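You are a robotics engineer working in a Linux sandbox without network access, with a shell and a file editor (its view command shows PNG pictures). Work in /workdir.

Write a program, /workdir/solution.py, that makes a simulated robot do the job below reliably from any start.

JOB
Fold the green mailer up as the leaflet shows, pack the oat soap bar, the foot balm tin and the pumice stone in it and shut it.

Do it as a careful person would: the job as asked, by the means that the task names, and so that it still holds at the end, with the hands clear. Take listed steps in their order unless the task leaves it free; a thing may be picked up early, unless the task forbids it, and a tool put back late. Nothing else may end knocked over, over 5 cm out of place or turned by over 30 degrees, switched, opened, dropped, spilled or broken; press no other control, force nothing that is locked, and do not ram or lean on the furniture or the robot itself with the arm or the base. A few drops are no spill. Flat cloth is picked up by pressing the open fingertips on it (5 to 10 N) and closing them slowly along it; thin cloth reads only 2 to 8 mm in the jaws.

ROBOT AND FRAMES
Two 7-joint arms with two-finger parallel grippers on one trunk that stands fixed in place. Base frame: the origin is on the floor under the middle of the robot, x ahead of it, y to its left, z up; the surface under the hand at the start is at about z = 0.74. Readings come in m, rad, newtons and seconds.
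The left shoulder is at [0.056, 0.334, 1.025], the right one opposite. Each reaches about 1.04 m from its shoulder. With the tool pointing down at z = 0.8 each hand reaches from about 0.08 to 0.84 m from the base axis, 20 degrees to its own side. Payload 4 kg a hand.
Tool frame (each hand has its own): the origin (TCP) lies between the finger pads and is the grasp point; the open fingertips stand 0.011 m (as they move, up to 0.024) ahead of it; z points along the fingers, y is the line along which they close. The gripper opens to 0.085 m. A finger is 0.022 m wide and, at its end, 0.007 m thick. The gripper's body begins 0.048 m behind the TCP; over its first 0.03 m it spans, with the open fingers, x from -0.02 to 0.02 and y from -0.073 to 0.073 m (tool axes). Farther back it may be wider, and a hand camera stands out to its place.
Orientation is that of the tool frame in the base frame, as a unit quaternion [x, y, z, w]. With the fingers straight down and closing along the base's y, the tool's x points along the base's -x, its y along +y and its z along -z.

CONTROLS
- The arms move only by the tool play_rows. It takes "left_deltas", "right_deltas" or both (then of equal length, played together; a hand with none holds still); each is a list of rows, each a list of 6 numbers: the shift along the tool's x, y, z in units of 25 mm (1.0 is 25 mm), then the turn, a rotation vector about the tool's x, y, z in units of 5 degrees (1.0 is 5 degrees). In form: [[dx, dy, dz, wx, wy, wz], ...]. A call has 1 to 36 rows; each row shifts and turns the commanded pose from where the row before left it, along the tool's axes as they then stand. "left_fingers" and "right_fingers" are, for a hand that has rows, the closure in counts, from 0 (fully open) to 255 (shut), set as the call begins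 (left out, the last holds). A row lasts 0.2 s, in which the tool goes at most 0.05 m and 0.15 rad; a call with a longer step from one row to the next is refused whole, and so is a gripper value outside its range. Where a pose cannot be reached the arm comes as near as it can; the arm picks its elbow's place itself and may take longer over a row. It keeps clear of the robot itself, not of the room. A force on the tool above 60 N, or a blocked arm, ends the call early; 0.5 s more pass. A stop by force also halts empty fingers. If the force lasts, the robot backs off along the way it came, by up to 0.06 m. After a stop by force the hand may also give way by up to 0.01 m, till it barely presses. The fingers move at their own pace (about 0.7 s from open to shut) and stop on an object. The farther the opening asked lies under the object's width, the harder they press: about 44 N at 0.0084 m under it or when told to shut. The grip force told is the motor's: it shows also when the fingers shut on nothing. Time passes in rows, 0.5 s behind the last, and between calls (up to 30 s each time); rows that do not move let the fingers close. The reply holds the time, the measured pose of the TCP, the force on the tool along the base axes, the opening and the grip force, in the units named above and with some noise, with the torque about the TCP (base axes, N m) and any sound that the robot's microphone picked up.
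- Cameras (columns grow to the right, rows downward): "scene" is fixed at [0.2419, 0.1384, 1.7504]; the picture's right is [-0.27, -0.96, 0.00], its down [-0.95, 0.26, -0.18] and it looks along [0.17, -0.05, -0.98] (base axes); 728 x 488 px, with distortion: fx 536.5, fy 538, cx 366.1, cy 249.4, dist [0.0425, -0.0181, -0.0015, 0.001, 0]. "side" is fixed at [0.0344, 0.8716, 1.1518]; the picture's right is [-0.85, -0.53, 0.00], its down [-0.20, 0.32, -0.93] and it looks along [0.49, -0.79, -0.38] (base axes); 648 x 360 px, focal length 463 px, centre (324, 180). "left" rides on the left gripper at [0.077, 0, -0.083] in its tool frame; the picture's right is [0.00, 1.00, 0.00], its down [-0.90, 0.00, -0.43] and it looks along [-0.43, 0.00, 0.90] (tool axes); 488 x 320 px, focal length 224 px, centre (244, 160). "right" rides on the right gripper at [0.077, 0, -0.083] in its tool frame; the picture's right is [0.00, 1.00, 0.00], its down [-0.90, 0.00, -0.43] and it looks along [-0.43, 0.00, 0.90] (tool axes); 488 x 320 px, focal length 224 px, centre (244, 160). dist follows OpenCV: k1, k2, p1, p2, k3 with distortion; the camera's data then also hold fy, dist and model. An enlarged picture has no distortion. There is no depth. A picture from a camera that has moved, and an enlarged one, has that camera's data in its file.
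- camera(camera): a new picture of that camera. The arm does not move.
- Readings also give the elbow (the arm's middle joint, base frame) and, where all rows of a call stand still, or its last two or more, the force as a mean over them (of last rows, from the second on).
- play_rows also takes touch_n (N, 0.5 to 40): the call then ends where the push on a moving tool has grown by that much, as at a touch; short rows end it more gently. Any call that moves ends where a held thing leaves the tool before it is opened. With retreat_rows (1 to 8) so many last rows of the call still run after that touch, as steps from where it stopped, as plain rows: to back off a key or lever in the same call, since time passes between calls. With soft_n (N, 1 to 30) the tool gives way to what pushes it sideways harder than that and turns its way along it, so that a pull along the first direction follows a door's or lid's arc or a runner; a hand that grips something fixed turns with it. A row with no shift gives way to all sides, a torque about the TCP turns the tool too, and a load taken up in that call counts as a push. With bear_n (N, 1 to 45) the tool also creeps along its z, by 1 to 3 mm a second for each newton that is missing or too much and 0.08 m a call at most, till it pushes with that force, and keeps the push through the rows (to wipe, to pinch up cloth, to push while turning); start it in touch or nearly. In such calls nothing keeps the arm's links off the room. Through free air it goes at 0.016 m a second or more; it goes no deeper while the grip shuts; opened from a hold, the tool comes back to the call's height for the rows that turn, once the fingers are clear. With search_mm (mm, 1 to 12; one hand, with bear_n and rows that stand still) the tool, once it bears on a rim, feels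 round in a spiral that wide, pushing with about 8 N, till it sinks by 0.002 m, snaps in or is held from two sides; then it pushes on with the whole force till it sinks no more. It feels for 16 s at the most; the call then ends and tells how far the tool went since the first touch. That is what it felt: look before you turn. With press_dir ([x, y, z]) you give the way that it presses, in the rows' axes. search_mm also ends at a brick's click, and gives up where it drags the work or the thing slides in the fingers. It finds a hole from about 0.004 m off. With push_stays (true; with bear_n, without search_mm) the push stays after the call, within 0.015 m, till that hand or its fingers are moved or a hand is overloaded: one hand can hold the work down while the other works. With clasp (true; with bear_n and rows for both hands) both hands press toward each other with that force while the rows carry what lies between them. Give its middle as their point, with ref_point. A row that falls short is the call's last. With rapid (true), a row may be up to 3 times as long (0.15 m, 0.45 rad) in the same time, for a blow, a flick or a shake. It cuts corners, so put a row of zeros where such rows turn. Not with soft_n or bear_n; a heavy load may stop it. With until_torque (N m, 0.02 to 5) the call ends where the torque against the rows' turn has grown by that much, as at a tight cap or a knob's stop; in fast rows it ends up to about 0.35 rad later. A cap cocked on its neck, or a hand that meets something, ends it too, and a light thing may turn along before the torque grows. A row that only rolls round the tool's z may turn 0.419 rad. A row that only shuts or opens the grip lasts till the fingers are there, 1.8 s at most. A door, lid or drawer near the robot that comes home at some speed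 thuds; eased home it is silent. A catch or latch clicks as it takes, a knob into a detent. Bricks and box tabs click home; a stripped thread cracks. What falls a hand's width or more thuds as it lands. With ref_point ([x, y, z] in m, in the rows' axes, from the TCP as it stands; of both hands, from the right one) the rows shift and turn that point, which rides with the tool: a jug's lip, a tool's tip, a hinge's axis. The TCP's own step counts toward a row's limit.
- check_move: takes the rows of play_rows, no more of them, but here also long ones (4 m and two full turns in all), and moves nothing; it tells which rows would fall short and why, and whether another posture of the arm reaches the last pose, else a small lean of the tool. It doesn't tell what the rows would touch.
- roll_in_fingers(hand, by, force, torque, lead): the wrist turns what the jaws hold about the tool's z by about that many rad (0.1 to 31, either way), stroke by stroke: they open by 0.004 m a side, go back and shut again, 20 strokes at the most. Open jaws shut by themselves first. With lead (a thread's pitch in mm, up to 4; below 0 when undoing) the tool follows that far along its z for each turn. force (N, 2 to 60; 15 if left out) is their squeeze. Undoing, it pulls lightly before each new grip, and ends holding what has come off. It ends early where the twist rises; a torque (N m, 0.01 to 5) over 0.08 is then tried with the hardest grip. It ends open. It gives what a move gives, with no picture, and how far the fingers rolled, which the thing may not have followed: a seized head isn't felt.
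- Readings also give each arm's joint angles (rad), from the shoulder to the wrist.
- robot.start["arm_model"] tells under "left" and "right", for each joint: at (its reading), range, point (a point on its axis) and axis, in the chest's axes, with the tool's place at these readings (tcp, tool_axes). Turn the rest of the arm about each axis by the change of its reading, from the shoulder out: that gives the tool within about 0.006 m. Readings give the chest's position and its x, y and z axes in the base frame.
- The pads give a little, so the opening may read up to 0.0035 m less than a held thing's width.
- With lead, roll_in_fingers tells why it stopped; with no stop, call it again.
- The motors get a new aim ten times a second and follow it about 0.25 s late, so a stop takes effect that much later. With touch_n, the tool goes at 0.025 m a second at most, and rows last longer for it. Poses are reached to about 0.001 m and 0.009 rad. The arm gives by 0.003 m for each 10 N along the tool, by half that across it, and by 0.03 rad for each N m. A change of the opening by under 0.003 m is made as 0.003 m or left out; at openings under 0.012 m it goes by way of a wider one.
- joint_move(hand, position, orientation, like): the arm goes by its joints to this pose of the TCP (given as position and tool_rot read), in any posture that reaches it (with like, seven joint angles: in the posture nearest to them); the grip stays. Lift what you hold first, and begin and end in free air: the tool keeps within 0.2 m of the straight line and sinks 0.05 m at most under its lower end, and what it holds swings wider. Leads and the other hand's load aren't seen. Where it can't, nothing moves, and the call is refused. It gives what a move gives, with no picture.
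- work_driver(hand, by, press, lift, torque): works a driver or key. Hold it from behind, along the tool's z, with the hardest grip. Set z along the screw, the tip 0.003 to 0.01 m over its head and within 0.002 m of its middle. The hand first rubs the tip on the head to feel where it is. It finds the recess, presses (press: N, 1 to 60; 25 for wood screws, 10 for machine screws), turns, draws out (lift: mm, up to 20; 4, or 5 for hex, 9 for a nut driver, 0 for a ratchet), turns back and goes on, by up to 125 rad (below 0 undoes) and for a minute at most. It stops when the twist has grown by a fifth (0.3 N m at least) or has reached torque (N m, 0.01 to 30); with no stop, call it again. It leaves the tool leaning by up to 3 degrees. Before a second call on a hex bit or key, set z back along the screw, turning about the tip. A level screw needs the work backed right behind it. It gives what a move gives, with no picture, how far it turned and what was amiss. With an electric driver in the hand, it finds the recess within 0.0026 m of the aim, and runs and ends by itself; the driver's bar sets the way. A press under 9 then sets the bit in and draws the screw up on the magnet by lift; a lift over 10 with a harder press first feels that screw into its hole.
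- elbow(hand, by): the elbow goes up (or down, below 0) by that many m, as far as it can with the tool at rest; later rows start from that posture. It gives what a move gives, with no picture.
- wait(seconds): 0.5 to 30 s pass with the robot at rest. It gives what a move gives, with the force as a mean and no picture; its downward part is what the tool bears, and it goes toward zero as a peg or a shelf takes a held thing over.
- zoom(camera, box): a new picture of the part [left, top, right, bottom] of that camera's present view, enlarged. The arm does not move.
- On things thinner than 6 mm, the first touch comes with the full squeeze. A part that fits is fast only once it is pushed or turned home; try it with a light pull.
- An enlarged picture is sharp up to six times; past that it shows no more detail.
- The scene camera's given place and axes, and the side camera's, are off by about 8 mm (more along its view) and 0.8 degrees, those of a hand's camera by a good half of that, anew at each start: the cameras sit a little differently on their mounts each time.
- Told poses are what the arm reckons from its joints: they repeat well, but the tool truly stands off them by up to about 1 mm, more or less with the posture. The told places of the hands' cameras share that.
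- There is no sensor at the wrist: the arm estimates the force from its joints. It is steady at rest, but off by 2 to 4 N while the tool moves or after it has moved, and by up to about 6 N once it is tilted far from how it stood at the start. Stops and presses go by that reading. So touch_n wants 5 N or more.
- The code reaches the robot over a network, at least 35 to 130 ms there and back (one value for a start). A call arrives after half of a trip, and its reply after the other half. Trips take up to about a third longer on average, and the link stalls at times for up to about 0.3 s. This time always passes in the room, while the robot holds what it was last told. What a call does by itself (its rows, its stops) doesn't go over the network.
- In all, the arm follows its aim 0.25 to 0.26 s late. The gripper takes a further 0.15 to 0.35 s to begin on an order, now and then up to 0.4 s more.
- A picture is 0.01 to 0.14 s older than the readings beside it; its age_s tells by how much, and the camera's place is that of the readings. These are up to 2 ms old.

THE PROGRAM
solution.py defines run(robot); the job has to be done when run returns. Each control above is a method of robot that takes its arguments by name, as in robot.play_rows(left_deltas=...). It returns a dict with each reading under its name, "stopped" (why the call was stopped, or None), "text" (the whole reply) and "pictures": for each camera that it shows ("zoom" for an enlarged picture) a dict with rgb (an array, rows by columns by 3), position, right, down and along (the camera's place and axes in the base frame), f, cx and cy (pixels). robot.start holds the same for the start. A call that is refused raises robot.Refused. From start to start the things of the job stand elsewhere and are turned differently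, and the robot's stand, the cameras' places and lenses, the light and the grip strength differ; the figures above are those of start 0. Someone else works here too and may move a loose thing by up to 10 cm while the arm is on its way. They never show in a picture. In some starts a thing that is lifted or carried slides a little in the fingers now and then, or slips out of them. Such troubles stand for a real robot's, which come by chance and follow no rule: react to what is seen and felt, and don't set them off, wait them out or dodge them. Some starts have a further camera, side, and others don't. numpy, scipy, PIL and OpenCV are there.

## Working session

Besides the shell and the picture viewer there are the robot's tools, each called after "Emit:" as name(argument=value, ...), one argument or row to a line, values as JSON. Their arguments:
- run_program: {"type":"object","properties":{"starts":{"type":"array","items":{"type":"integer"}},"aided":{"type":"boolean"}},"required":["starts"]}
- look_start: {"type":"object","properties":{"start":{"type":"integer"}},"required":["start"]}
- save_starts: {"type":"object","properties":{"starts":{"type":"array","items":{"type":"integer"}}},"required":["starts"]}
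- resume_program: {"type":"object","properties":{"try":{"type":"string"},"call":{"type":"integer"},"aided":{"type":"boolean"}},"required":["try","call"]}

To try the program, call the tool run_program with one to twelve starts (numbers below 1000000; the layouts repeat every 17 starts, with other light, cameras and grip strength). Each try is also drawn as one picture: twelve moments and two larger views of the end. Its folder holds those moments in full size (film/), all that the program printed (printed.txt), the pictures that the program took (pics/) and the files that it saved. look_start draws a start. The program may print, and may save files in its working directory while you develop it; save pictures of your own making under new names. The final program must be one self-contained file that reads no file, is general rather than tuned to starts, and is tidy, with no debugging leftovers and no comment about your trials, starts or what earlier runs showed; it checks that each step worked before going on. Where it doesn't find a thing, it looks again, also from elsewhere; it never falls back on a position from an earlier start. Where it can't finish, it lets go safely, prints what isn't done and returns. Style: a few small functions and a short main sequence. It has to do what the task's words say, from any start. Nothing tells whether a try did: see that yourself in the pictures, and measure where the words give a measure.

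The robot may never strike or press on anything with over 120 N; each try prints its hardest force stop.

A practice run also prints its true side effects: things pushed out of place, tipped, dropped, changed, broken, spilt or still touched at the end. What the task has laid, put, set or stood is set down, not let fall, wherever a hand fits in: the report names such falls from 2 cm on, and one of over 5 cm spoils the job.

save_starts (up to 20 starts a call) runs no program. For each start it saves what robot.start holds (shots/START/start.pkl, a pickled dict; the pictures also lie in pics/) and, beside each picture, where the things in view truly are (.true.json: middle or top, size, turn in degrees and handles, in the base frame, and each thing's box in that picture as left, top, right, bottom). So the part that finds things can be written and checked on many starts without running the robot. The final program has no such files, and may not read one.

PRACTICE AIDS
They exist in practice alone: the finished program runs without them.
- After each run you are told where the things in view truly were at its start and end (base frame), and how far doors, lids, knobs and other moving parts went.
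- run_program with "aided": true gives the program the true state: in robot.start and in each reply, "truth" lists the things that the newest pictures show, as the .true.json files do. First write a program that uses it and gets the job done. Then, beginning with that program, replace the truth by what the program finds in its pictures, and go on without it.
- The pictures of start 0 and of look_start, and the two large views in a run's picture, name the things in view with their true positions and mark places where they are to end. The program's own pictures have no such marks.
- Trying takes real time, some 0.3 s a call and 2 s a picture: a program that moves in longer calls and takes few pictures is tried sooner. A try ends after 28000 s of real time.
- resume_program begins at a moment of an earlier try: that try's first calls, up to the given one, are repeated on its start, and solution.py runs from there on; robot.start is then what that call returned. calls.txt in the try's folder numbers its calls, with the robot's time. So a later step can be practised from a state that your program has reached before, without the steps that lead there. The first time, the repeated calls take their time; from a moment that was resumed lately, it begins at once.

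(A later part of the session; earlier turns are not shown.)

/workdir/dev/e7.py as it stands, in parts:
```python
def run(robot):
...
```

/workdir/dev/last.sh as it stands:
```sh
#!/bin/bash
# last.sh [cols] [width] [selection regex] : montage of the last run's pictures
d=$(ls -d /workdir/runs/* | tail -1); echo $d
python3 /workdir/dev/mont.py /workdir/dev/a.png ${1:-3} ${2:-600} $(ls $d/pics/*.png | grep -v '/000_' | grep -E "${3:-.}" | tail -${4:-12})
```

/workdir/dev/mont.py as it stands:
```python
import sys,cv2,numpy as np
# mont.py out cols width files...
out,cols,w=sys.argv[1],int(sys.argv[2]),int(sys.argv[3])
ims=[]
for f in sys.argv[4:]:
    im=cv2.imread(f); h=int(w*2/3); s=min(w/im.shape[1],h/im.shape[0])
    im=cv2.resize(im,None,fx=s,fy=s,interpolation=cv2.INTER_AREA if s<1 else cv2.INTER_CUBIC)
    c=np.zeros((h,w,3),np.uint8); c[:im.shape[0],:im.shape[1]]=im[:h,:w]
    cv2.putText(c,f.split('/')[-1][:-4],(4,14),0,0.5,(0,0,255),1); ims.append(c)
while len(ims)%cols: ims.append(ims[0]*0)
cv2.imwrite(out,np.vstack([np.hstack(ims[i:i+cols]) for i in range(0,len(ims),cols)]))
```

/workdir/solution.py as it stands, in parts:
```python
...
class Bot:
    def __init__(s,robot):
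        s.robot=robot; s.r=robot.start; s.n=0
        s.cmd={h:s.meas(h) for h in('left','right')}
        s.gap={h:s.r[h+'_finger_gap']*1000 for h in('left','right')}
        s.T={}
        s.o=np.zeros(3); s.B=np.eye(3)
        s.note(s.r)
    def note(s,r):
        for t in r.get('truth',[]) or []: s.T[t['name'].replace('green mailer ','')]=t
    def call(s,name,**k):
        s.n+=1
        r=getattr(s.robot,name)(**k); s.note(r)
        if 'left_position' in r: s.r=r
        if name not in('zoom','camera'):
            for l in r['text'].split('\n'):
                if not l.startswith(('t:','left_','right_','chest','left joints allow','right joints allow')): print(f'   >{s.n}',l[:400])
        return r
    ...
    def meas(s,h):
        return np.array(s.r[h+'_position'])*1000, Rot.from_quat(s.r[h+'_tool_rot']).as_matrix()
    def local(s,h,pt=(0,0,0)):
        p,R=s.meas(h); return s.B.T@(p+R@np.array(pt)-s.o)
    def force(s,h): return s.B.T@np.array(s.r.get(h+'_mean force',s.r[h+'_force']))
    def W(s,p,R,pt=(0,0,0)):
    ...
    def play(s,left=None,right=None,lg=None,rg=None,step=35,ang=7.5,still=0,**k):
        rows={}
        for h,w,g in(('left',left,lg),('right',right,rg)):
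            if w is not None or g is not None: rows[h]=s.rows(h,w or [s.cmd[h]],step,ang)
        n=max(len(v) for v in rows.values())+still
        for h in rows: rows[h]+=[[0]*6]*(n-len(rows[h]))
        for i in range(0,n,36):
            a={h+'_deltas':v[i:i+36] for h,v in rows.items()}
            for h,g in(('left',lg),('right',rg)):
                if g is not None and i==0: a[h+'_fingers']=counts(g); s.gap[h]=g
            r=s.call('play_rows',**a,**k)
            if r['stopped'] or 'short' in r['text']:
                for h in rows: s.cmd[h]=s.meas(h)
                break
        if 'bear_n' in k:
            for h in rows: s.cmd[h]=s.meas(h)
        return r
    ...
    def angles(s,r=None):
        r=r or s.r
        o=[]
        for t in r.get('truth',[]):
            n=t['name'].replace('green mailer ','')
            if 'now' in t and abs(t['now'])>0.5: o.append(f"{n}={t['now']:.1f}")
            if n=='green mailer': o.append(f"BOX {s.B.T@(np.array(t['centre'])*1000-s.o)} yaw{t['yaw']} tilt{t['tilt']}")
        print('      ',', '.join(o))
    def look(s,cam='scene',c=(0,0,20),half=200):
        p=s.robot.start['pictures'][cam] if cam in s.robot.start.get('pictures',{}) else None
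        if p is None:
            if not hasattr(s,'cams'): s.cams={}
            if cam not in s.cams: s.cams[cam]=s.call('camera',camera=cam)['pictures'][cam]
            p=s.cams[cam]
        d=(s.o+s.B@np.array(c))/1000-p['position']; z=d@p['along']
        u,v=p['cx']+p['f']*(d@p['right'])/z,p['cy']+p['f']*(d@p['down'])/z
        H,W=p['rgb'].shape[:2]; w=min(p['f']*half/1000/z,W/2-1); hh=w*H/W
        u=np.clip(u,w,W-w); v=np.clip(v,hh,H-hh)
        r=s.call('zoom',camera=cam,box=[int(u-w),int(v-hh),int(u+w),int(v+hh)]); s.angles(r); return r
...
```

View /workdir/dev/maps.png

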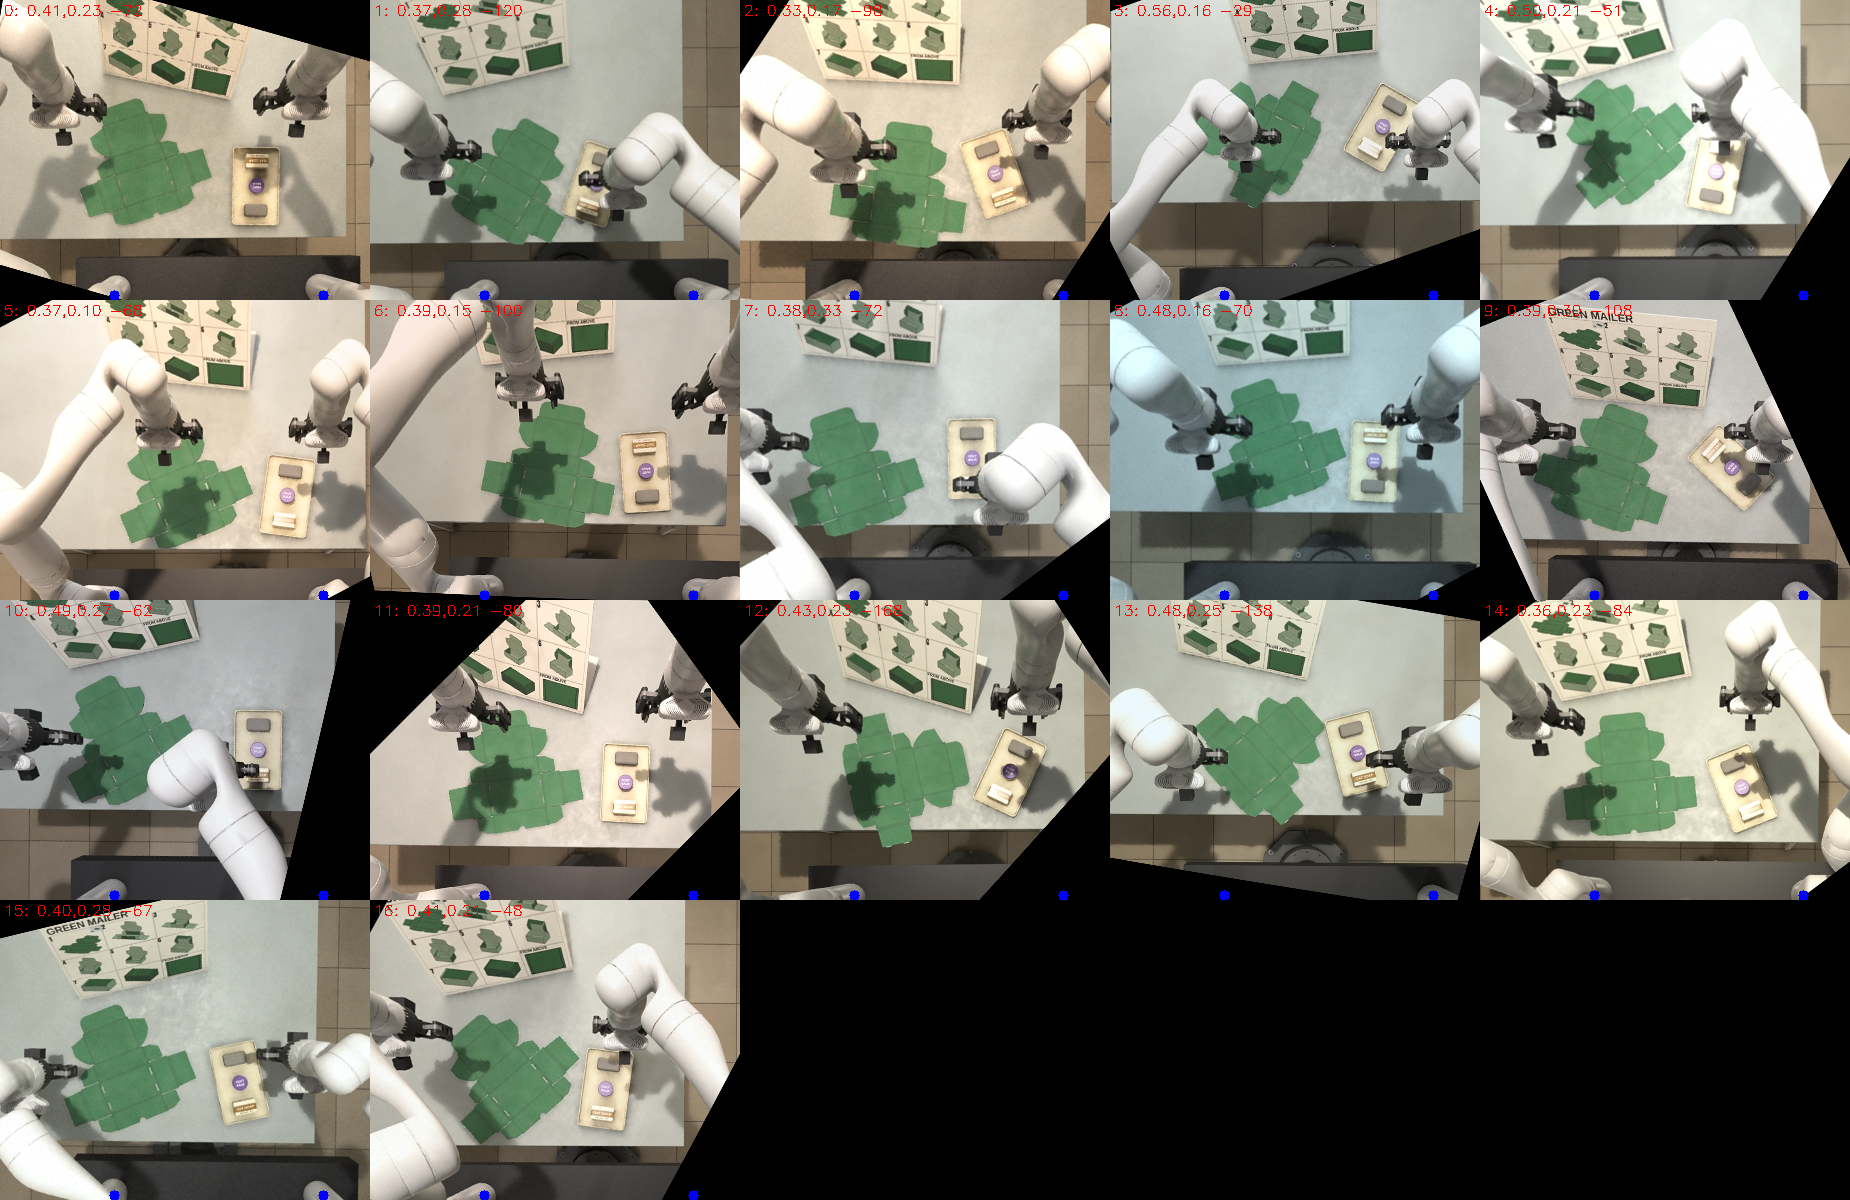

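```bash
cd /workdir; ls runs/012_start0/pics runs/013_start0/pics | grep png | tr '\n' ' '; python3 dev/mont.py dev/a.png 2 800 shots/0/pics/000_side.png runs/014_start0/pics/*side.png runs/012_start0/pics/*zoom.png 2>/dev/null; python3 - <<'E'
import cv2,glob
fs=sorted(glob.glob('/workdir/runs/012_start0/pics/*zoom.png'))
import subprocess
subprocess.run(['python3','/workdir/dev/mont.py','/workdir/dev/a.png','2','800','/workdir/shots/0/pics/000_side.png',sorted(glob.glob('/workdir/runs/014_start0/pics/*side.png'))[-1],fs[1],fs[4]])
E
```

```text
000_left.png 000_right.png 000_scene.png 000_side.png 008_zoom.png 011_zoom.png 013_zoom.png 016_zoom.png 018_zoom.png 020_zoom.png 023_zoom.png 025_zoom.png 026_side.png 032_side.png 033_zoom.png 037_zoom.png 041_zoom.png 045_zoom.png 049_zoom.png 
```

View /workdir/dev/a.png

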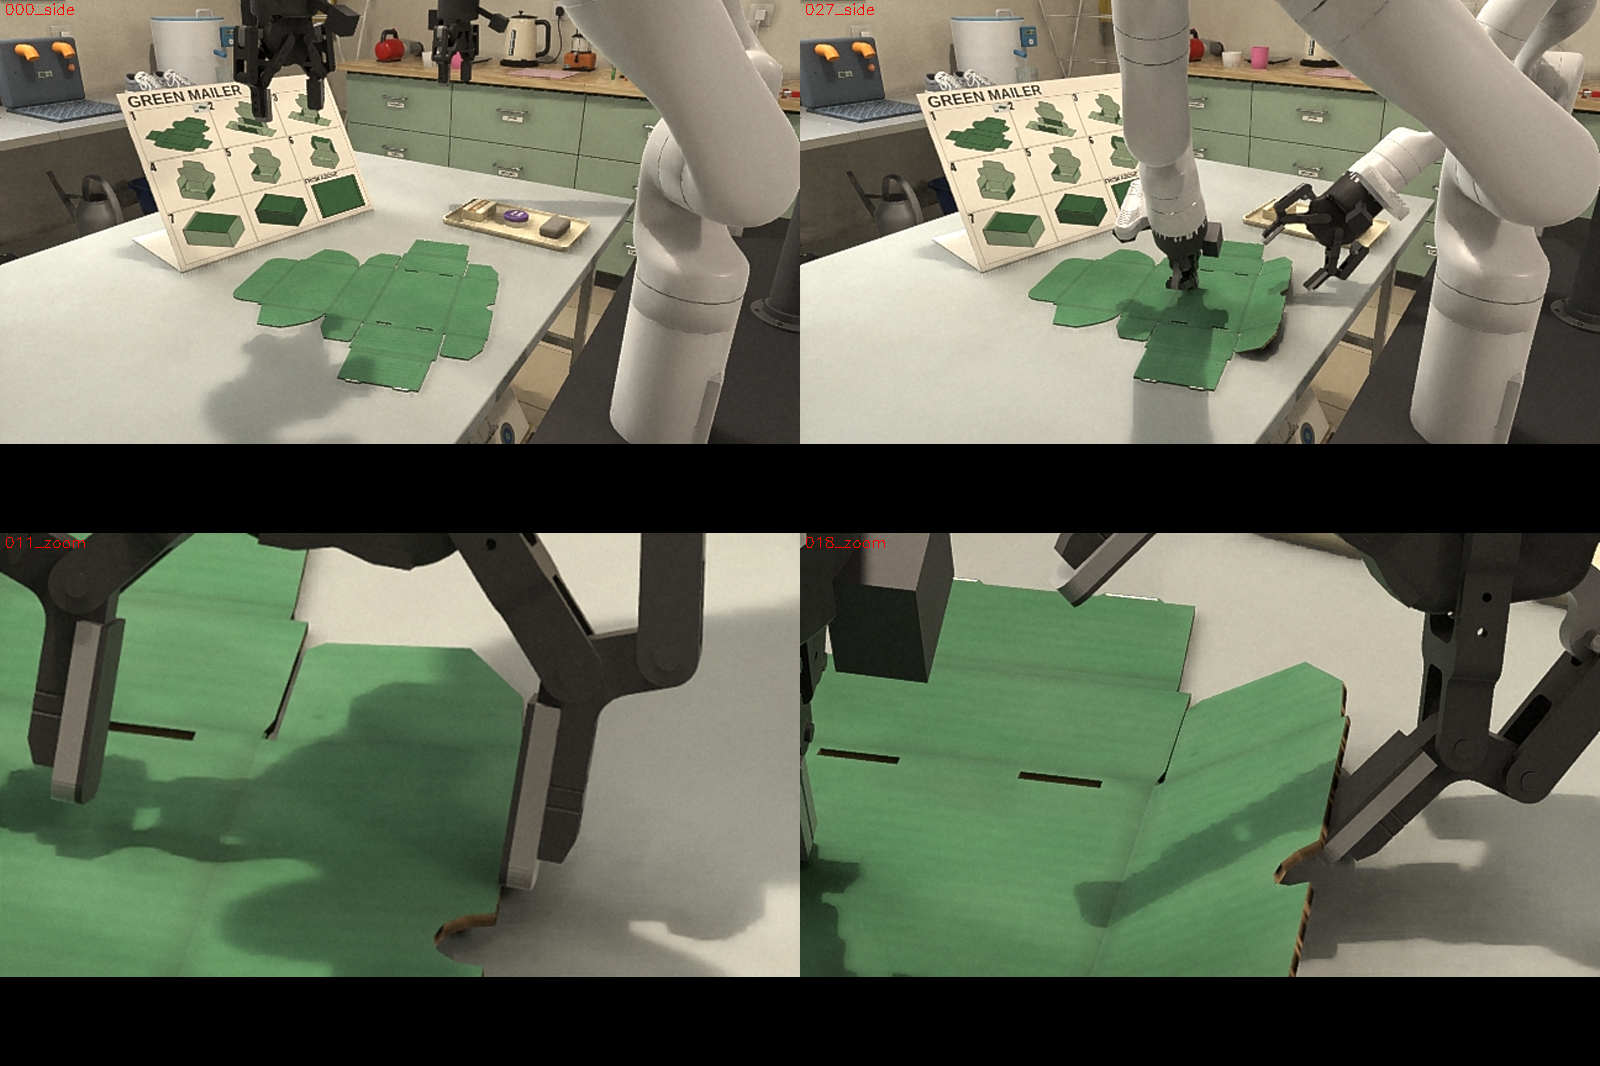

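```bash
cd /workdir; cat > dev/lib2.py <<'E'
import numpy as np, cv2, json
from scipy.spatial.transform import Rotation as Rot
np.set_printoptions(precision=1,suppress=True,linewidth=200)
def rot(axis,deg):
    a={'x':[1,0,0],'y':[0,1,0],'z':[0,0,1]}[axis] if isinstance(axis,str) else axis
    return Rot.from_rotvec(np.array(a,float)/np.linalg.norm(a)*np.radians(deg)).as_matrix()
DOWN=np.diag([-1.,1,-1])
sind=lambda a:np.sin(np.radians(a)); cosd=lambda a:np.cos(np.radians(a))
L,R_='left','right'
def tiplen(gap): return 11+np.sqrt(57.5**2-(37-(85-gap)/2)**2)-44
def counts(gap): return int(np.clip(round(255*(1-gap/85)),0,255))
def ori(spin,front=0,right=0): return rot('x',front)@rot('y',right)@rot('z',spin)@DOWN
TIP=(0,0,24.2)
SHORT={'front':'f','back':'b','left':'L','right':'R','wall':'W','ear':'E','outer':'o','inner':'i','top':'t','lid':'lid','wing':'wing','tuck':'tuck','flap':''}
class Bot:
    def __init__(s,robot):
        s.robot=robot; s.r=robot.start; s.n=0; s.cams={}
        s.cmd={h:s.meas(h) for h in(L,R_)}
        s.T={}; s.o=np.zeros(3); s.B=np.eye(3); s.note(s.r)
    def note(s,r):
        for t in r.get('truth',[]) or []: s.T[t['name'].replace('green mailer ','')]=t
    def call(s,name,**k):
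        s.n+=1
        r=getattr(s.robot,name)(**k); s.note(r)
        if 'left_position' in r: s.r=r
        if name not in('zoom','camera'):
            for l in r['text'].split('\n'):
                if not l.startswith(('t:','left_','right_','chest','left joints allow','right joints allow')): print(f'   >{s.n}',l[:250])
        return r
    def frame(s):
        if 'green mailer' not in s.T: s.call('camera',camera='scene')
        t=s.T['green mailer']; s.o=np.array(t['centre'][:2]+[0.74])*1000; s.B=rot('z',t['yaw'])
    def meas(s,h): return np.array(s.r[h+'_position'])*1000, Rot.from_quat(s.r[h+'_tool_rot']).as_matrix()
    def local(s,h,pt=(0,0,0)):
        p,R=s.meas(h); return s.B.T@(p+R@np.array(pt)-s.o)
    def force(s,h): return s.B.T@np.array(s.r.get(h+'_mean force',s.r[h+'_force']))
    def W(s,p,R,pt=TIP):
        R=s.B@R; return s.o+s.B@np.array(p,float)-R@np.array(pt,float),R
    def up(s,h,d=(0,0,100)): p,R=s.cmd[h]; return p+s.B@np.array(d,float),R
    def rows(s,h,way,step,ang):
        p0,R0=s.cmd[h]; out=[]
        for p1,R1 in way:
            rv=Rot.from_matrix(R0.T@R1).as_rotvec()
            n=max(1,int(np.ceil(max(np.linalg.norm(p1-p0)/step,np.degrees(np.linalg.norm(rv))/ang)-1e-6)))
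            R=R0
            for i in range(n):
                out.append([float(v) for v in list(R.T@(p1-p0)/n/25)+list(rv/n/np.radians(5))]); R=R@Rot.from_rotvec(rv/n).as_matrix()
            p0,R0=p1,R1
        s.cmd[h]=(p0,R0)
        return out
    def play(s,left=None,right=None,lg=None,rg=None,step=45,ang=8,still=0,**k):
        rows={}
        for h,w,g in((L,left,lg),(R_,right,rg)):
            if w is not None or g is not None: rows[h]=s.rows(h,w or [s.cmd[h]],step,ang)
        n=max(len(v) for v in rows.values())+still
        for h in rows: rows[h]+=[[0]*6]*(n-len(rows[h]))
        for i in range(0,n,36):
            a={h+'_deltas':v[i:i+36] for h,v in rows.items()}
            for h,g in((L,lg),(R_,rg)):
                if g is not None and i==0: a[h+'_fingers']=counts(g)
            r=s.call('play_rows',**a,**k)
            if r['stopped'] or 'short' in r['text']:
                for h in rows: s.cmd[h]=s.meas(h)
                break
        if 'bear_n' in k:
            for h in rows: s.cmd[h]=s.meas(h)
        return r
    def go(s,h,way=None,gap=None,**k): return s.play(**{h:way,h[0]+'g':gap},**k)
    def show(s,tag='',*hs):
        o=f"[{s.n}] {s.r['t']:.0f}s {tag}"
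        for h in hs:
            g=s.r[h+'_finger_gap']*1000
            o+=f" |{h[0]} tip{s.local(h,(0,0,tiplen(g)))} F{s.force(h).round()} g{g:.0f}/{s.r[h+'_gripper_force']:.0f}"
        print(o,'|',s.angles())
    def joints(s):
        for h in(L,R_): print('   ',h,np.round(s.r[h+'_joint angles'],1),'elbow',np.round(np.array(s.r[h+'_elbow'])*100))
    def angles(s,r=None):
        r=r or s.r; o=[]
        for t in r.get('truth',[]):
            n=t['name'].replace('green mailer ','')
            if 'now' in t and abs(t['now'])>0.9: o.append(''.join(SHORT[w] for w in n.split())+f"={t['now']:.0f}")
            if n=='green mailer': o.append(f"!{(s.B.T@(np.array(t['centre'])*1000-s.o)).round()} {t['yaw']:.0f}"+(f" tilt{t['tilt']}" if t['tilt'] else ''))
        return ' '.join(sorted(o))
    def look(s,cam='side',c=(0,0,40),half=170):
        p=s.robot.start.get('pictures',{}).get(cam)
        if p is None:
            if cam not in s.cams: s.cams[cam]=s.call('camera',camera=cam)['pictures'][cam]
            p=s.cams[cam]
        d=(s.o+s.B@np.array(c))/1000-p['position']; z=d@p['along']
        u,v=p['cx']+p['f']*(d@p['right'])/z,p['cy']+p['f']*(d@p['down'])/z
        H,W=p['rgb'].shape[:2]; w=min(p['f']*half/1000/z,W/2-1); hh=w*H/W
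        u=np.clip(u,w,W-w); v=np.clip(v,hh,H-hh)
        return s.call('zoom',camera=cam,box=[int(u-w),int(v-hh),int(u+w),int(v+hh)])
    def split(s,R,h):
        z=R[:,2]; ax=np.cross([0,0,-1],z); a=np.arctan2(np.linalg.norm(ax),-z[2])
        lv=ax/max(np.linalg.norm(ax),1e-9)*a
        Y=Rot.from_rotvec(-lv).as_matrix()@R@DOWN.T
        lo=-35 if h==L else -305
        return (np.degrees(np.arctan2(Y[1,0],Y[0,0]))-lo)%360+lo,lv
    def sweep(s,h,*poses):
        p0,R0=s.cmd[h]; out=[]
        for p1,R1 in poses:
            y0,l0=s.split(R0,h); y1,l1=s.split(R1,h)
            n=max(1,int(np.ceil(max(np.linalg.norm(p1-p0)/44,(abs(y1-y0)+np.degrees(np.linalg.norm(l1-l0)))/7.9))))
            out+=[(p0+(p1-p0)*t,Rot.from_rotvec(l0+(l1-l0)*t).as_matrix()@rot('z',y0+(y1-y0)*t)@DOWN) for t in np.arange(1,n+1)/n]
            p0,R0=p1,R1
        return out
E
cat > dev/e8.py <<'E'
def run(robot):
    b=Bot(robot); b.frame()
    O=(0,0,11)
    b.go(L,b.sweep(L,b.W((0,20,100),ori(90),O),b.W((0,20,12),ori(90),O)),85)
    b.go(L,[b.W((0,20,0),ori(90),O)],step=4,still=2); b.show('press',L)
    b.o[:2]=(400,220); b.B=rot('z',-90)
    b.go(L,[b.W((0,20,0),ori(90),O)],step=10,ang=3,still=2); b.show('turned',L)
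    b.frame()
    # right hand holds, left goes to the tuck edge
    H=ori(90,20,25)
    def P(y,z,th,ro=0): return b.W((0,y,z),ori(180,-th,ro),(0,-42.5,11))
    b.play(left=b.sweep(L,b.up(L),P(277,100,4),P(277,10,4)),right=b.sweep(R_,b.W((100,-40,200),H),b.W((0,-20,100),H),b.W((0,-20,15),H)),rg=0)
    b.play(left=[P(277,-1.5,4)],right=[b.W((0,-20,-6),H)],step=4,still=2); b.show('down',L,R_); b.joints()
    b.go(L,[P(263,-1,4)],step=4,still=2); b.show('in',L)
    def end(a,pre):
        k=np.cumsum([a,.8*a,.28*a]); l=np.array([58,104.8,51.7-pre]); return 54+l@cosd(k),l@sind(k)
    for A in ((2,4,6),(9,12),(16,20,24)):
        b.go(L,[P(*end(a,6),4) for a in A],step=8,still=0); b.show(f'lift {A[-1]}',L); b.look(c=(0,170,60),half=200)
E
cat dev/lib2.py dev/e8.py > solution.py
```

```text
(no output)
```

Emit:
run_program(
  starts=[0,14],
  aided=true,
)

```text
start 0: the program ran to its end; ended at 22 s after 12 calls; force stops 0; side effects: gift mailer is still touched; picture: runs/015_start0/film.png
truly, at the start (base frame, m): green mailer middle [0.405, 0.232, 0.741], turned -72.0 degrees; oat soap bar middle [0.469, -0.124, 0.755], turned 89.0 degrees; green mailer inside top [0.409, 0.233, 0.743], turned -72.0 degrees; foot balm tin middle [0.391, -0.122, 0.754], turned 89.0 degrees; pumice stone middle [0.313, -0.12, 0.755], turned 89.0 degrees; green mailer left lid wing middle [0.533, 0.376, 0.741], turned to 0.0 degrees (shut 90.0, open 0.0); green mailer left back ear middle [0.45, 0.361, 0.741], turned to 0.0 degrees (shut 90.0, open 0.0); green mailer lid middle [0.562, 0.282, 0.741], turned to -0.0 degrees (shut 90.0, open 0.0); gift tray middle [0.391, -0.122, 0.746], turned 89.0 degrees; green mailer back wall middle [0.485, 0.258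, 0.741], turned to -0.0 degrees (shut 90.0, open 0.0); green mailer tuck flap middle [0.636, 0.306, 0.741], turned to -0.0 degrees (shut 90.0, open 0.0); green mailer left outer wall middle [0.37, 0.344, 0.741], turned to -0.0 degrees (shut 90.0, open 0.0); green mailer left wall top middle [0.36, 0.375, 0.741], turned to 0.0 degrees (shut 90.0, open 0.0); green mailer right inner wall middle [0.461, 0.059, 0.741], turned to 0.0 degrees (shut 90.0, open 0.0); green mailer left inner wall middle [0.35, 0.405, 0.741], turned to 0.0 degrees (shut 90.0, open 0.0); green mailer right lid wing middle [0.592, 0.189, 0.741], turned to 0.0 degrees (shut 90.0, open 0.0)
truly, at the end (base frame, m): green mailer middle [0.404, 0.227, 0.741], turned -74.0 degrees; oat soap bar middle [0.469, -0.124, 0.755], turned 89.0 degrees; green mailer inside top [0.408, 0.228, 0.743], turned -74.0 degrees; foot balm tin middle [0.391, -0.122, 0.754], turned 89.0 degrees; pumice stone middle [0.313, -0.12, 0.755], turned 89.0 degrees; green mailer front wall middle [0.325, 0.204, 0.742], turned to 0.2 degrees (shut 90.0, open 0.0); green mailer back wall middle [0.484, 0.25, 0.741], turned to -0.0 degrees (shut 90.0, open 0.0); green mailer right outer wall middle [0.436, 0.114, 0.742], turned to 0.0 degrees (shut 90.0, open 0.0); green mailer right front ear middle [0.355, 0.1, 0.742], turned to 0.0 degrees (shut 90.0, open 0.0); green mailer left outer wall middle [0.372, 0.34, 0.742], turned to 0.0 degrees (shut 90.0, open 0.0); green mailer left front ear middle [0.296, 0.309, 0.742], turned to 0.0 degrees (shut 90.0, open 0.0); green mailer lid middle [0.562, 0.272, 0.747], turned to 6.4 degrees (shut 90.0, open 0.0); green mailer right wall top middle [0.445, 0.083, 0.742], turned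 to -0.0 degrees (shut 90.0, open 0.0); green mailer tuck flap middle [0.636, 0.293, 0.756], turned to 0.4 degrees (shut 90.0, open 0.0); green mailer right back ear middle [0.512, 0.145, 0.742], turned to 0.0 degrees (shut 90.0, open 0.0); green mailer left back ear middle [0.453, 0.354, 0.742], turned to 0.0 degrees (shut 90.0, open 0.0)
truly, parts that move: green mailer left lid wing turns from 90 (shut) to 0 (open) degrees: 0 at the start, 0 to 0 on the way, 0 at the end; green mailer left back ear turns from 90 (shut) to 0 (open) degrees: 0 at the start, 0 to 0 on the way, 0 at the end; green mailer lid turns from 90 (shut) to 0 (open) degrees: -0 at the start, -0 to 12.3 on the way, 6.4 at the end; green mailer back wall turns from 90 (shut) to 0 (open) degrees: -0 at the start, -0 to 9.5 on the way, -0 at the end; green mailer tuck flap turns from 90 (shut) to 0 (open) degrees: -0 at the start, -0 to 5.1 on the way, 0.4 at the end; green mailer left outer wall turns from 90 (shut) to 0 (open) degrees: -0 at the start, -0 to -0 on the way, 0 at the end; green mailer left wall top turns from 90 (shut) to 0 (open) degrees: 0 at the start, 0 to 0 on the way, -0 at the end; green mailer right inner wall turns from 90 (shut) to 0 (open) degrees: 0 at the start, 0 to 0 on the way, 0 at the end
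[2] 4s press |l tip[ 0.1 20.1  2.8] F[-1.  2.  6.] g86/0 | ![0. 0. 1.] -72
[3] 6s turned |l tip[-0.6 19.9  2.6] F[-5. -0.  5.] g86/1 | ![-6.  5.  1.] -74
[5] 13s down |l tip[  0.3 234.7   2.8] F[-3.  0.  3.] g85/0 |r tip[ -1.2 -18.2   6.3] F[ 4. -4. 19.] g0/34 | ![-1.  1.  1.] -74
    left [-0.2  1.  -0.5  1.3  0.5  1.   0.9] elbow [ 42.  41. 124.]
    right [ 0.8  0.9 -0.2  1.8  0.5 -0.   2. ] elbow [ 27. -10. 130.]
[6] 15s in |l tip[ -1.3 224.6   3.6] F[-3. 10.  0.] g86/0 | ![-1. -1.  1.] -74
[7] 17s lift 6 |l tip[ -1.  220.6  40.4] F[-2.  9. -0.] g86/1 | ![-1. -1.  1.] -74 bW=4 lid=7 tuck=3
[9] 19s lift 12 |l tip[ -1.2 210.3  74.8] F[-4.  7. -0.] g86/0 | ![-1. -1.  1.] -74 bW=10 lid=12 tuck=5
[11] 22s lift 24 |l tip[ -0.1 170.2 133.5] F[-1.  3. -3.] g85/0 | ![-1. -1.  1.] -74 lid=6

start 14: the program ran to its end; ended at 21 s after 12 calls; force stops 0; side effects: gift mailer is still touched; picture: runs/015_start14/film.png
truly, at the start (base frame, m): green mailer middle [0.361, 0.229, 0.741], turned -84.0 degrees; oat soap bar middle [0.321, -0.154, 0.755], turned -68.0 degrees; green mailer inside top [0.365, 0.23, 0.743], turned -84.0 degrees; foot balm tin middle [0.393, -0.125, 0.754], turned -68.0 degrees; pumice stone middle [0.465, -0.096, 0.755], turned -68.0 degrees; gift tray middle [0.393, -0.125, 0.746], turned -68.0 degrees; green mailer left back ear middle [0.43, 0.346, 0.741], turned to 0.0 degrees (shut 90.0, open 0.0); green mailer back wall middle [0.444, 0.239, 0.741], turned to -0.0 degrees (shut 90.0, open 0.0); green mailer left lid wing middle [0.514, 0.345, 0.741], turned to 0.0 degrees (shut 90.0, open 0.0); green mailer left outer wall middle [0.348, 0.346, 0.741], turned to -0.0 degrees (shut 90.0, open 0.0); green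 mailer lid middle [0.525, 0.248, 0.741], turned to -0.0 degrees (shut 90.0, open 0.0); green mailer left wall top middle [0.344, 0.378, 0.741], turned to 0.0 degrees (shut 90.0, open 0.0); green mailer left inner wall middle [0.341, 0.41, 0.741], turned to 0.0 degrees (shut 90.0, open 0.0); green mailer right inner wall middle [0.381, 0.049, 0.741], turned to 0.0 degrees (shut 90.0, open 0.0); green mailer tuck flap middle [0.602, 0.256, 0.741], turned to -0.0 degrees (shut 90.0, open 0.0); green mailer left front ear middle [0.268, 0.328, 0.741], turned to -0.0 degrees (shut 90.0, open 0.0)
truly, at the end (base frame, m): green mailer middle [0.394, 0.225, 0.741], turned -88.0 degrees; oat soap bar middle [0.321, -0.154, 0.755], turned -68.0 degrees; green mailer inside top [0.398, 0.225, 0.743], turned -88.0 degrees; foot balm tin middle [0.393, -0.125, 0.754], turned -68.0 degrees; pumice stone middle [0.465, -0.096, 0.755], turned -68.0 degrees; green mailer front wall middle [0.312, 0.221, 0.742], turned to 0.1 degrees (shut 90.0, open 0.0); green mailer back wall middle [0.477, 0.228, 0.741], turned to -0.0 degrees (shut 90.0, open 0.0); green mailer right outer wall middle [0.399, 0.107, 0.742], turned to 0.0 degrees (shut 90.0, open 0.0); green mailer right front ear middle [0.317, 0.113, 0.742], turned to 0.0 degrees (shut 90.0, open 0.0); green mailer left outer wall middle [0.39, 0.342, 0.742], turned to 0.0 degrees (shut 90.0, open 0.0); green mailer left front ear middle [0.308, 0.33, 0.742], turned to 0.0 degrees (shut 90.0, open 0.0); green mailer lid middle [0.558, 0.231, 0.747], turned to 5.5 degrees (shut 90.0, open 0.0); green mailer right wall top middle [0.4, 0.075, 0.742], turned to -0.0 degrees (shut 90.0, open 0.0); green mailer tuck flap middle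 [0.636, 0.234, 0.754], turned to 0.4 degrees (shut 90.0, open 0.0); green mailer right back ear middle [0.48, 0.119, 0.742], turned to 0.0 degrees (shut 90.0, open 0.0); green mailer left back ear middle [0.471, 0.337, 0.742], turned to 0.1 degrees (shut 90.0, open 0.0)
truly, parts that move: green mailer left back ear turns from 90 (shut) to 0 (open) degrees: 0 at the start, 0 to 0.1 on the way, 0.1 at the end; green mailer back wall turns from 90 (shut) to 0 (open) degrees: -0 at the start, -0 to 9.6 on the way, -0 at the end; green mailer left lid wing turns from 90 (shut) to 0 (open) degrees: 0 at the start, 0 to 0 on the way, 0 at the end; green mailer left outer wall turns from 90 (shut) to 0 (open) degrees: -0 at the start, -0 to -0 on the way, 0 at the end; green mailer lid turns from 90 (shut) to 0 (open) degrees: -0 at the start, -0 to 11.9 on the way, 5.5 at the end; green mailer left wall top turns from 90 (shut) to 0 (open) degrees: 0 at the start, 0 to 0 on the way, 0 at the end; green mailer left inner wall turns from 90 (shut) to 0 (open) degrees: 0 at the start, 0 to 0 on the way, 0 at the end; green mailer right inner wall turns from 90 (shut) to 0 (open) degrees: 0 at the start, 0 to 0 on the way, 0 at the end
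[2] 4s press |l tip[-0.6 20.3  3.3] F[-2. -2. 11.] g86/0 | ![0. 0. 1.] -84
[3] 6s turned |l tip[-0.6 19.6  3.2] F[-1. -6.  7.] g86/1 | ![-4. -4.  1.] -88
[5] 12s down |l tip[  0.4 235.6   3.8] F[-1. -2.  4.] g86/0 |r tip[ -1.  -19.2   6.4] F[ 6. -2. 20.] g0/22 | ![0. 0. 1.] -88
    left [-0.1  1.  -0.5  1.2  0.4  1.   1.1] elbow [ 42.  36. 124.]
    right [ 1.2  0.8  0.2  1.8  0.8 -0.1  1.3] elbow [ 18.  -4. 130.]
[6] 14s in |l tip[ -1.  224.4   4.2] F[0. 7. 2.] g86/0 | ![-1. -2.  1.] -88
[7] 16s lift 6 |l tip[ -0.7 220.5  39.8] F[ 1.  7. -1.] g86/1 | ![-1. -2.  1.] -88 bW=5 lid=6 tuck=2
[9] 18s lift 12 |l tip[ -0.7 210.6  74.5] F[-0.  7. -2.] g86/0 | ![-1. -2.  1.] -88 bW=10 lid=12 tuck=5
[11] 20s lift 24 |l tip[  0.6 170.5 133.6] F[ 2.  1. -0.] g85/0 | ![-1. -2.  1.] -88 lid=6
```

```bash
cd /workdir; ls -la --time-style=full-iso runs/*/solution.py runs/*/film.png solution.py | tail -8
```

```text
-rw-r--r-- 1 agent agent    6037 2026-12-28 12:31:07.170616491 +0000 runs/013_start0/solution.py
-rw-r--r-- 1 agent agent 1264618 1970-01-01 00:00:00.000000000 +0000 runs/014_start0/film.png
-rw-r--r-- 1 agent agent    6011 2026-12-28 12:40:12.395091685 +0000 runs/014_start0/solution.py
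-rw-r--r-- 1 agent agent 1122537 1970-01-01 00:00:00.000000000 +0000 runs/015_start0/film.png
-rw-r--r-- 1 agent agent    6805 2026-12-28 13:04:19.618940037 +0000 runs/015_start0/solution.py
-rw-r--r-- 1 agent agent 1239043 1970-01-01 00:00:00.000000000 +0000 runs/015_start14/film.png
-rw-r--r-- 1 agent agent    6805 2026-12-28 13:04:19.817533162 +0000 runs/015_start14/solution.py
-rw-r--r-- 1 agent agent    6805 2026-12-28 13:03:26.103271392 +0000 solution.py
```

```bash
cd /workdir; cat >> dev/lib2.py <<'E'
class Side:
    """poses at one wall: u outward from its crease, z up, t along it"""
    def __init__(s,b,h,turn,dist,flip=1,t=0): s.b,s.h,s.Q,s.d,s.f,s.t=b,h,rot('z',turn),dist,flip,t
    def __call__(s,u,z,lean,ref,roll=0,yaw=0,t=None):
        R=s.Q@rot('z',yaw)@rot('x',lean)@rot('y',roll)@rot('z',0 if s.f>0 else 180)@DOWN
        return s.b.W(s.Q@[s.t if t is None else t,-s.d-u,z],R,np.array(ref)*[s.f,s.f,1])
def pad(gap,x=0): return (x,-gap/2,tiplen(gap))
NOSE=(0,6.5,24.2)
def chain(lengths,angles):
    k=np.cumsum(angles); return np.array([np.dot(lengths,cosd(k)),np.dot(lengths,sind(k))])
def onwall(a,r): return r*cosd(a)+1.5*sind(a),1.5+r*sind(a)-1.5*cosd(a)
E
cat > dev/s1.py <<'E'
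def square_up(b,goal=(400,220)):
    b.frame(); o0=b.o.copy(); y0=b.T['green mailer']['yaw']
    def P(s,z,t=0):
        o=o0+t*(np.r_[goal,740]-o0); B=rot('z',y0+t*(-90-y0)); R=rot('z',-90)@ori(90+30*-s,0,8*s)
        return o+B@[125*s,0,z]-R@TIP,R
    b.play(left=b.sweep(L,P(-1,100),P(-1,12)),right=b.sweep(R_,P(1,100),P(1,12)),lg=0,rg=0)
    b.play(left=[P(-1,-1)],right=[P(1,-1)],step=5,still=1)
    n=int(max(abs(y0+90)/4,np.linalg.norm(o0[:2]-goal)/12))+1
    b.play(left=[P(-1,-1,t) for t in np.arange(1,n+1)/n],right=[P(1,-1,t) for t in np.arange(1,n+1)/n])
    b.frame(); b.show('turned',L,R_); print(b.o)
def back_lift(b):
    S=Side(b,L,180,54,1,30); G=50; C=pad(G,9)
    H=ori(0,5,40)
    b.play(left=b.sweep(L,b.up(L,(0,0,40)),S(224,80,4,C),S(224,10,4,C)),right=b.sweep(R_,b.up(R_,(0,0,40)),b.W((20,-45,40),H),b.W((20,-45,12),H)),lg=G)
    b.play(left=[S(224,-1.5,4,C,0,-2)],right=[b.W((20,-45,-5),H)],step=5); b.show('down',L,R_)
    def E(a,pre,*k):
        p=chain([58,104.8,51.7],[a,1.25*a,.5*a]); p*=1-pre/np.linalg.norm(p); return S(p[0],p[1]-1,k[0],C,*k[1:])
    b.go(L,[E(0,5,4,0,-2),E(0,5,4,0,-2),E(2,5,4,0,-2),E(4,5,4,8,-2),E(6,5,4,22,-2),E(8,6,18,22,2)],step=5,ang=5); b.show('rolled',L); b.look(c=(0,170,60),half=200)
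    b.go(L,[E(a,6+a/5,18,22,2) for a in (12,16,20,24)],step=20); b.show('24',L)
    b.go(L,[E(a,6+a/5,18,22-(a-24)*.8,0) for a in (28,32,36,40,44,48)],step=20); b.show('48',L); b.look(c=(0,70,120),half=250)
    b.go(L,[E(a,6+a/5,18,0,0) for a in (40,32,24)]+[S(165,170,20,C)],step=25); b.show('off',L)
def back_push(b):
    S=Side(b,L,180,54,1,0)
    b.play(left=[S(165,50,25,NOSE)],right=[b.W((20,-45,-5),ori(0,5,20))],lg=0,step=30,ang=5); b.show('behind',L,R_)
    b.go(L,[S(100,35,40,NOSE),S(55,28,48,NOSE),S(*onwall(45,50),48,NOSE)],step=15); b.show('45',L,R_); b.look(c=(0,70,90),half=250)
    b.go(L,[S(*onwall(a,50),48,NOSE) for a in range(55,96,10)],step=15); b.show('95',L,R_)
    b.go(L,[S(*onwall(a,50),48,NOSE) for a in range(105,136,10)],step=15); b.show('135',L,R_); b.look(c=(0,20,90),half=250); b.joints()
    b.go(L,[S(*onwall(a,50),48,NOSE) for a in range(125,50,-8)]+[S(70,45,45,NOSE)],step=10); b.show('off',L,R_); b.look(c=(0,20,90),half=250)
E
cat > dev/e.py <<'E'
def run(robot):
    b=Bot(robot); square_up(b); back_lift(b); back_push(b)
E
cat dev/lib2.py dev/s1.py dev/e.py > solution.py
```

```text
(no output)
```

Emit:
run_program(
  starts=[0],
  aided=true,
)

```text
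start 0: the program ran to its end; ended at 34 s after 19 calls; force stops 0; side effects: gift mailer is still touched; gift mailer flap is still touched; picture: runs/016_start0/film.png
truly, at the start (base frame, m): green mailer middle [0.405, 0.232, 0.741], turned -72.0 degrees; oat soap bar middle [0.469, -0.124, 0.755], turned 89.0 degrees; green mailer inside top [0.409, 0.233, 0.743], turned -72.0 degrees; foot balm tin middle [0.391, -0.122, 0.754], turned 89.0 degrees; pumice stone middle [0.313, -0.12, 0.755], turned 89.0 degrees; green mailer left lid wing middle [0.533, 0.376, 0.741], turned to 0.0 degrees (shut 90.0, open 0.0); green mailer left back ear middle [0.45, 0.361, 0.741], turned to 0.0 degrees (shut 90.0, open 0.0); green mailer lid middle [0.562, 0.282, 0.741], turned to -0.0 degrees (shut 90.0, open 0.0); gift tray middle [0.391, -0.122, 0.746], turned 89.0 degrees; green mailer back wall middle [0.485, 0.258, 0.741], turned to -0.0 degrees (shut 90.0, open 0.0); green mailer tuck flap middle [0.636, 0.306, 0.741], turned to -0.0 degrees (shut 90.0, open 0.0); green mailer left outer wall middle [0.37, 0.344, 0.741], turned to -0.0 degrees (shut 90.0, open 0.0); green mailer left wall top middle [0.36, 0.375, 0.741], turned to 0.0 degrees (shut 90.0, open 0.0); green mailer right inner wall middle [0.461, 0.059, 0.741], turned to 0.0 degrees (shut 90.0, open 0.0); green mailer left inner wall middle [0.35, 0.405, 0.741], turned to 0.0 degrees (shut 90.0, open 0.0); green mailer right lid wing middle [0.592, 0.189, 0.741], turned to 0.0 degrees (shut 90.0, open 0.0)
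truly, at the end (base frame, m): green mailer middle [0.404, 0.225, 0.741], turned -84.0 degrees; oat soap bar middle [0.469, -0.124, 0.755], turned 89.0 degrees; green mailer inside top [0.408, 0.226, 0.743], turned -84.0 degrees; foot balm tin middle [0.391, -0.122, 0.754], turned 89.0 degrees; pumice stone middle [0.313, -0.12, 0.755], turned 89.0 degrees; green mailer lid middle [0.563, 0.242, 0.763], turned to 23.8 degrees (shut 90.0, open 0.0); green mailer front wall middle [0.322, 0.217, 0.742], turned to 1.1 degrees (shut 90.0, open 0.0); green mailer tuck flap middle [0.634, 0.249, 0.794], turned to -0.1 degrees (shut 90.0, open 0.0); green mailer back wall middle [0.487, 0.234, 0.741], turned to -0.0 degrees (shut 90.0, open 0.0); green mailer right front ear middle [0.334, 0.109, 0.742], turned to 0.0 degrees (shut 90.0, open 0.0); green mailer right lid wing middle [0.574, 0.144, 0.763], turned to 0.0 degrees (shut 90.0, open 0.0); green mailer right outer wall middle [0.416, 0.108, 0.742], turned to 0.1 degrees (shut 90.0, open 0.0); green mailer left lid wing middle [0.553, 0.339, 0.763], turned to 0.0 degrees (shut 90.0, open 0.0); green mailer right wall top middle [0.419, 0.076, 0.742], turned to 0.1 degrees (shut 90.0, open 0.0); green mailer right back ear middle [0.496, 0.126, 0.742], turned to 0.0 degrees (shut 90.0, open 0.0); green mailer left back ear middle [0.474, 0.342, 0.742], turned to 0.0 degrees (shut 90.0, open 0.0)
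truly, parts that move: green mailer left lid wing turns from 90 (shut) to 0 (open) degrees: 0 at the start, 0 to 0 on the way, 0 at the end; green mailer left back ear turns from 90 (shut) to 0 (open) degrees: 0 at the start, 0 to 0 on the way, 0 at the end; green mailer lid turns from 90 (shut) to 0 (open) degrees: -0 at the start, -0 to 47.9 on the way, 23.8 at the end; green mailer back wall turns from 90 (shut) to 0 (open) degrees: -0 at the start, -0 to 12.6 on the way, -0 at the end; green mailer tuck flap turns from 90 (shut) to 0 (open) degrees: -0 at the start, -0.1 to 5 on the way, -0.1 at the end; green mailer left outer wall turns from 90 (shut) to 0 (open) degrees: -0 at the start, -0 to 0.1 on the way, 0 at the end; green mailer left wall top turns from 90 (shut) to 0 (open) degrees: 0 at the start, 0 to 0.1 on the way, 0.1 at the end; green mailer right inner wall turns from 90 (shut) to 0 (open) degrees: 0 at the start, 0 to 0 on the way, -0 at the end
[3] 6s turned |l tip[-122.6    6.1    2.7] F[-4. -4. 10.] g0/34 |r tip[126.5 -14.6   3.1] F[1. 3. 7.] g0/36 | ![0. 0. 2.] -84
[405. 224. 740.]
[5] 10s down |l tip[-40.4 253.7   1.7] F[-1. -1.  4.] g50/0 |r tip[ 19.3 -44.2   9.2] F[ 6. -3. 26.] g0/34 | ![0. 0. 1.] -85
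[6] 14s rolled |l tip[-40.9 234.8  64. ] F[-4. 12.  1.] g51/6 | ![-1. -2.  1.] -84 bW=6 lid=11 tuck=5
[8] 17s 24 |l tip[-37.5 157.2 150.9] F[-2.  2. -2.] g50/1 | ![-1. -2.  2.] -84 bW=13 lid=48 tuck=5
[9] 20s 48 |l tip[-38.8   3.8 171.2] F[-2.  2. -1.] g50/0 | ![-1. -1.  1.] -84 bW=1 fW=1
[11] 23s off |l tip[-38.6 195.9 177.5] F[-1.  0. -2.] g50/0 | ![-1. -1.  1.] -84 bW=1 fW=1 lid=36 tuck=1
[12] 25s behind |l tip[ -0.1 225.1  47.1] F[-1.  1. -1.] g0/26 |r tip[ 16.7 -44.3   5.8] F[ 1. -1. 17.] g0/34 | ![-1. -1.  1.] -84 fW=1 lid=20
[13] 27s 45 |l tip[-0.3 95.2 30.2] F[-2. -0. -2.] g0/26 |r tip[ 16.7 -44.2   5.8] F[ 1. -1. 17.] g0/34 | ![-1. -1.  1.] -84 fW=1 lid=24
[15] 29s 95 |l tip[-0.3 56.  46.1] F[-2.  1. -3.] g0/26 |r tip[ 16.7 -44.2   5.8] F[ 1. -1. 17.] g0/34 | ![-1. -1.  1.] -84 fW=1 lid=26
[16] 31s 135 |l tip[ 0.1 23.9 32.6] F[-1. -0. -1.] g0/26 |r tip[ 16.7 -44.2   5.8] F[ 1. -1. 17.] g0/33 | ![-1. -1.  1.] -84 fW=1 lid=26
    left [-0.2  1.3 -0.7  1.1  0.3  1.7  1. ] elbow [ 45.  40. 116.]
    right [ 0.9  0.8 -0.1  1.6 -0.2  0.3  0.9] elbow [ 27.  -9. 130.]
[18] 34s off |l tip[  0.3 128.6  39.7] F[-3.  1. -1.] g0/26 |r tip[ 16.7 -44.1   5.8] F[ 1. -2. 17.] g0/34 | ![-1. -1.  1.] -84 fW=1 lid=24
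```

```bash
cd /workdir; dev/last.sh 3 600 zoom
```

```text
/workdir/runs/016_start0
```

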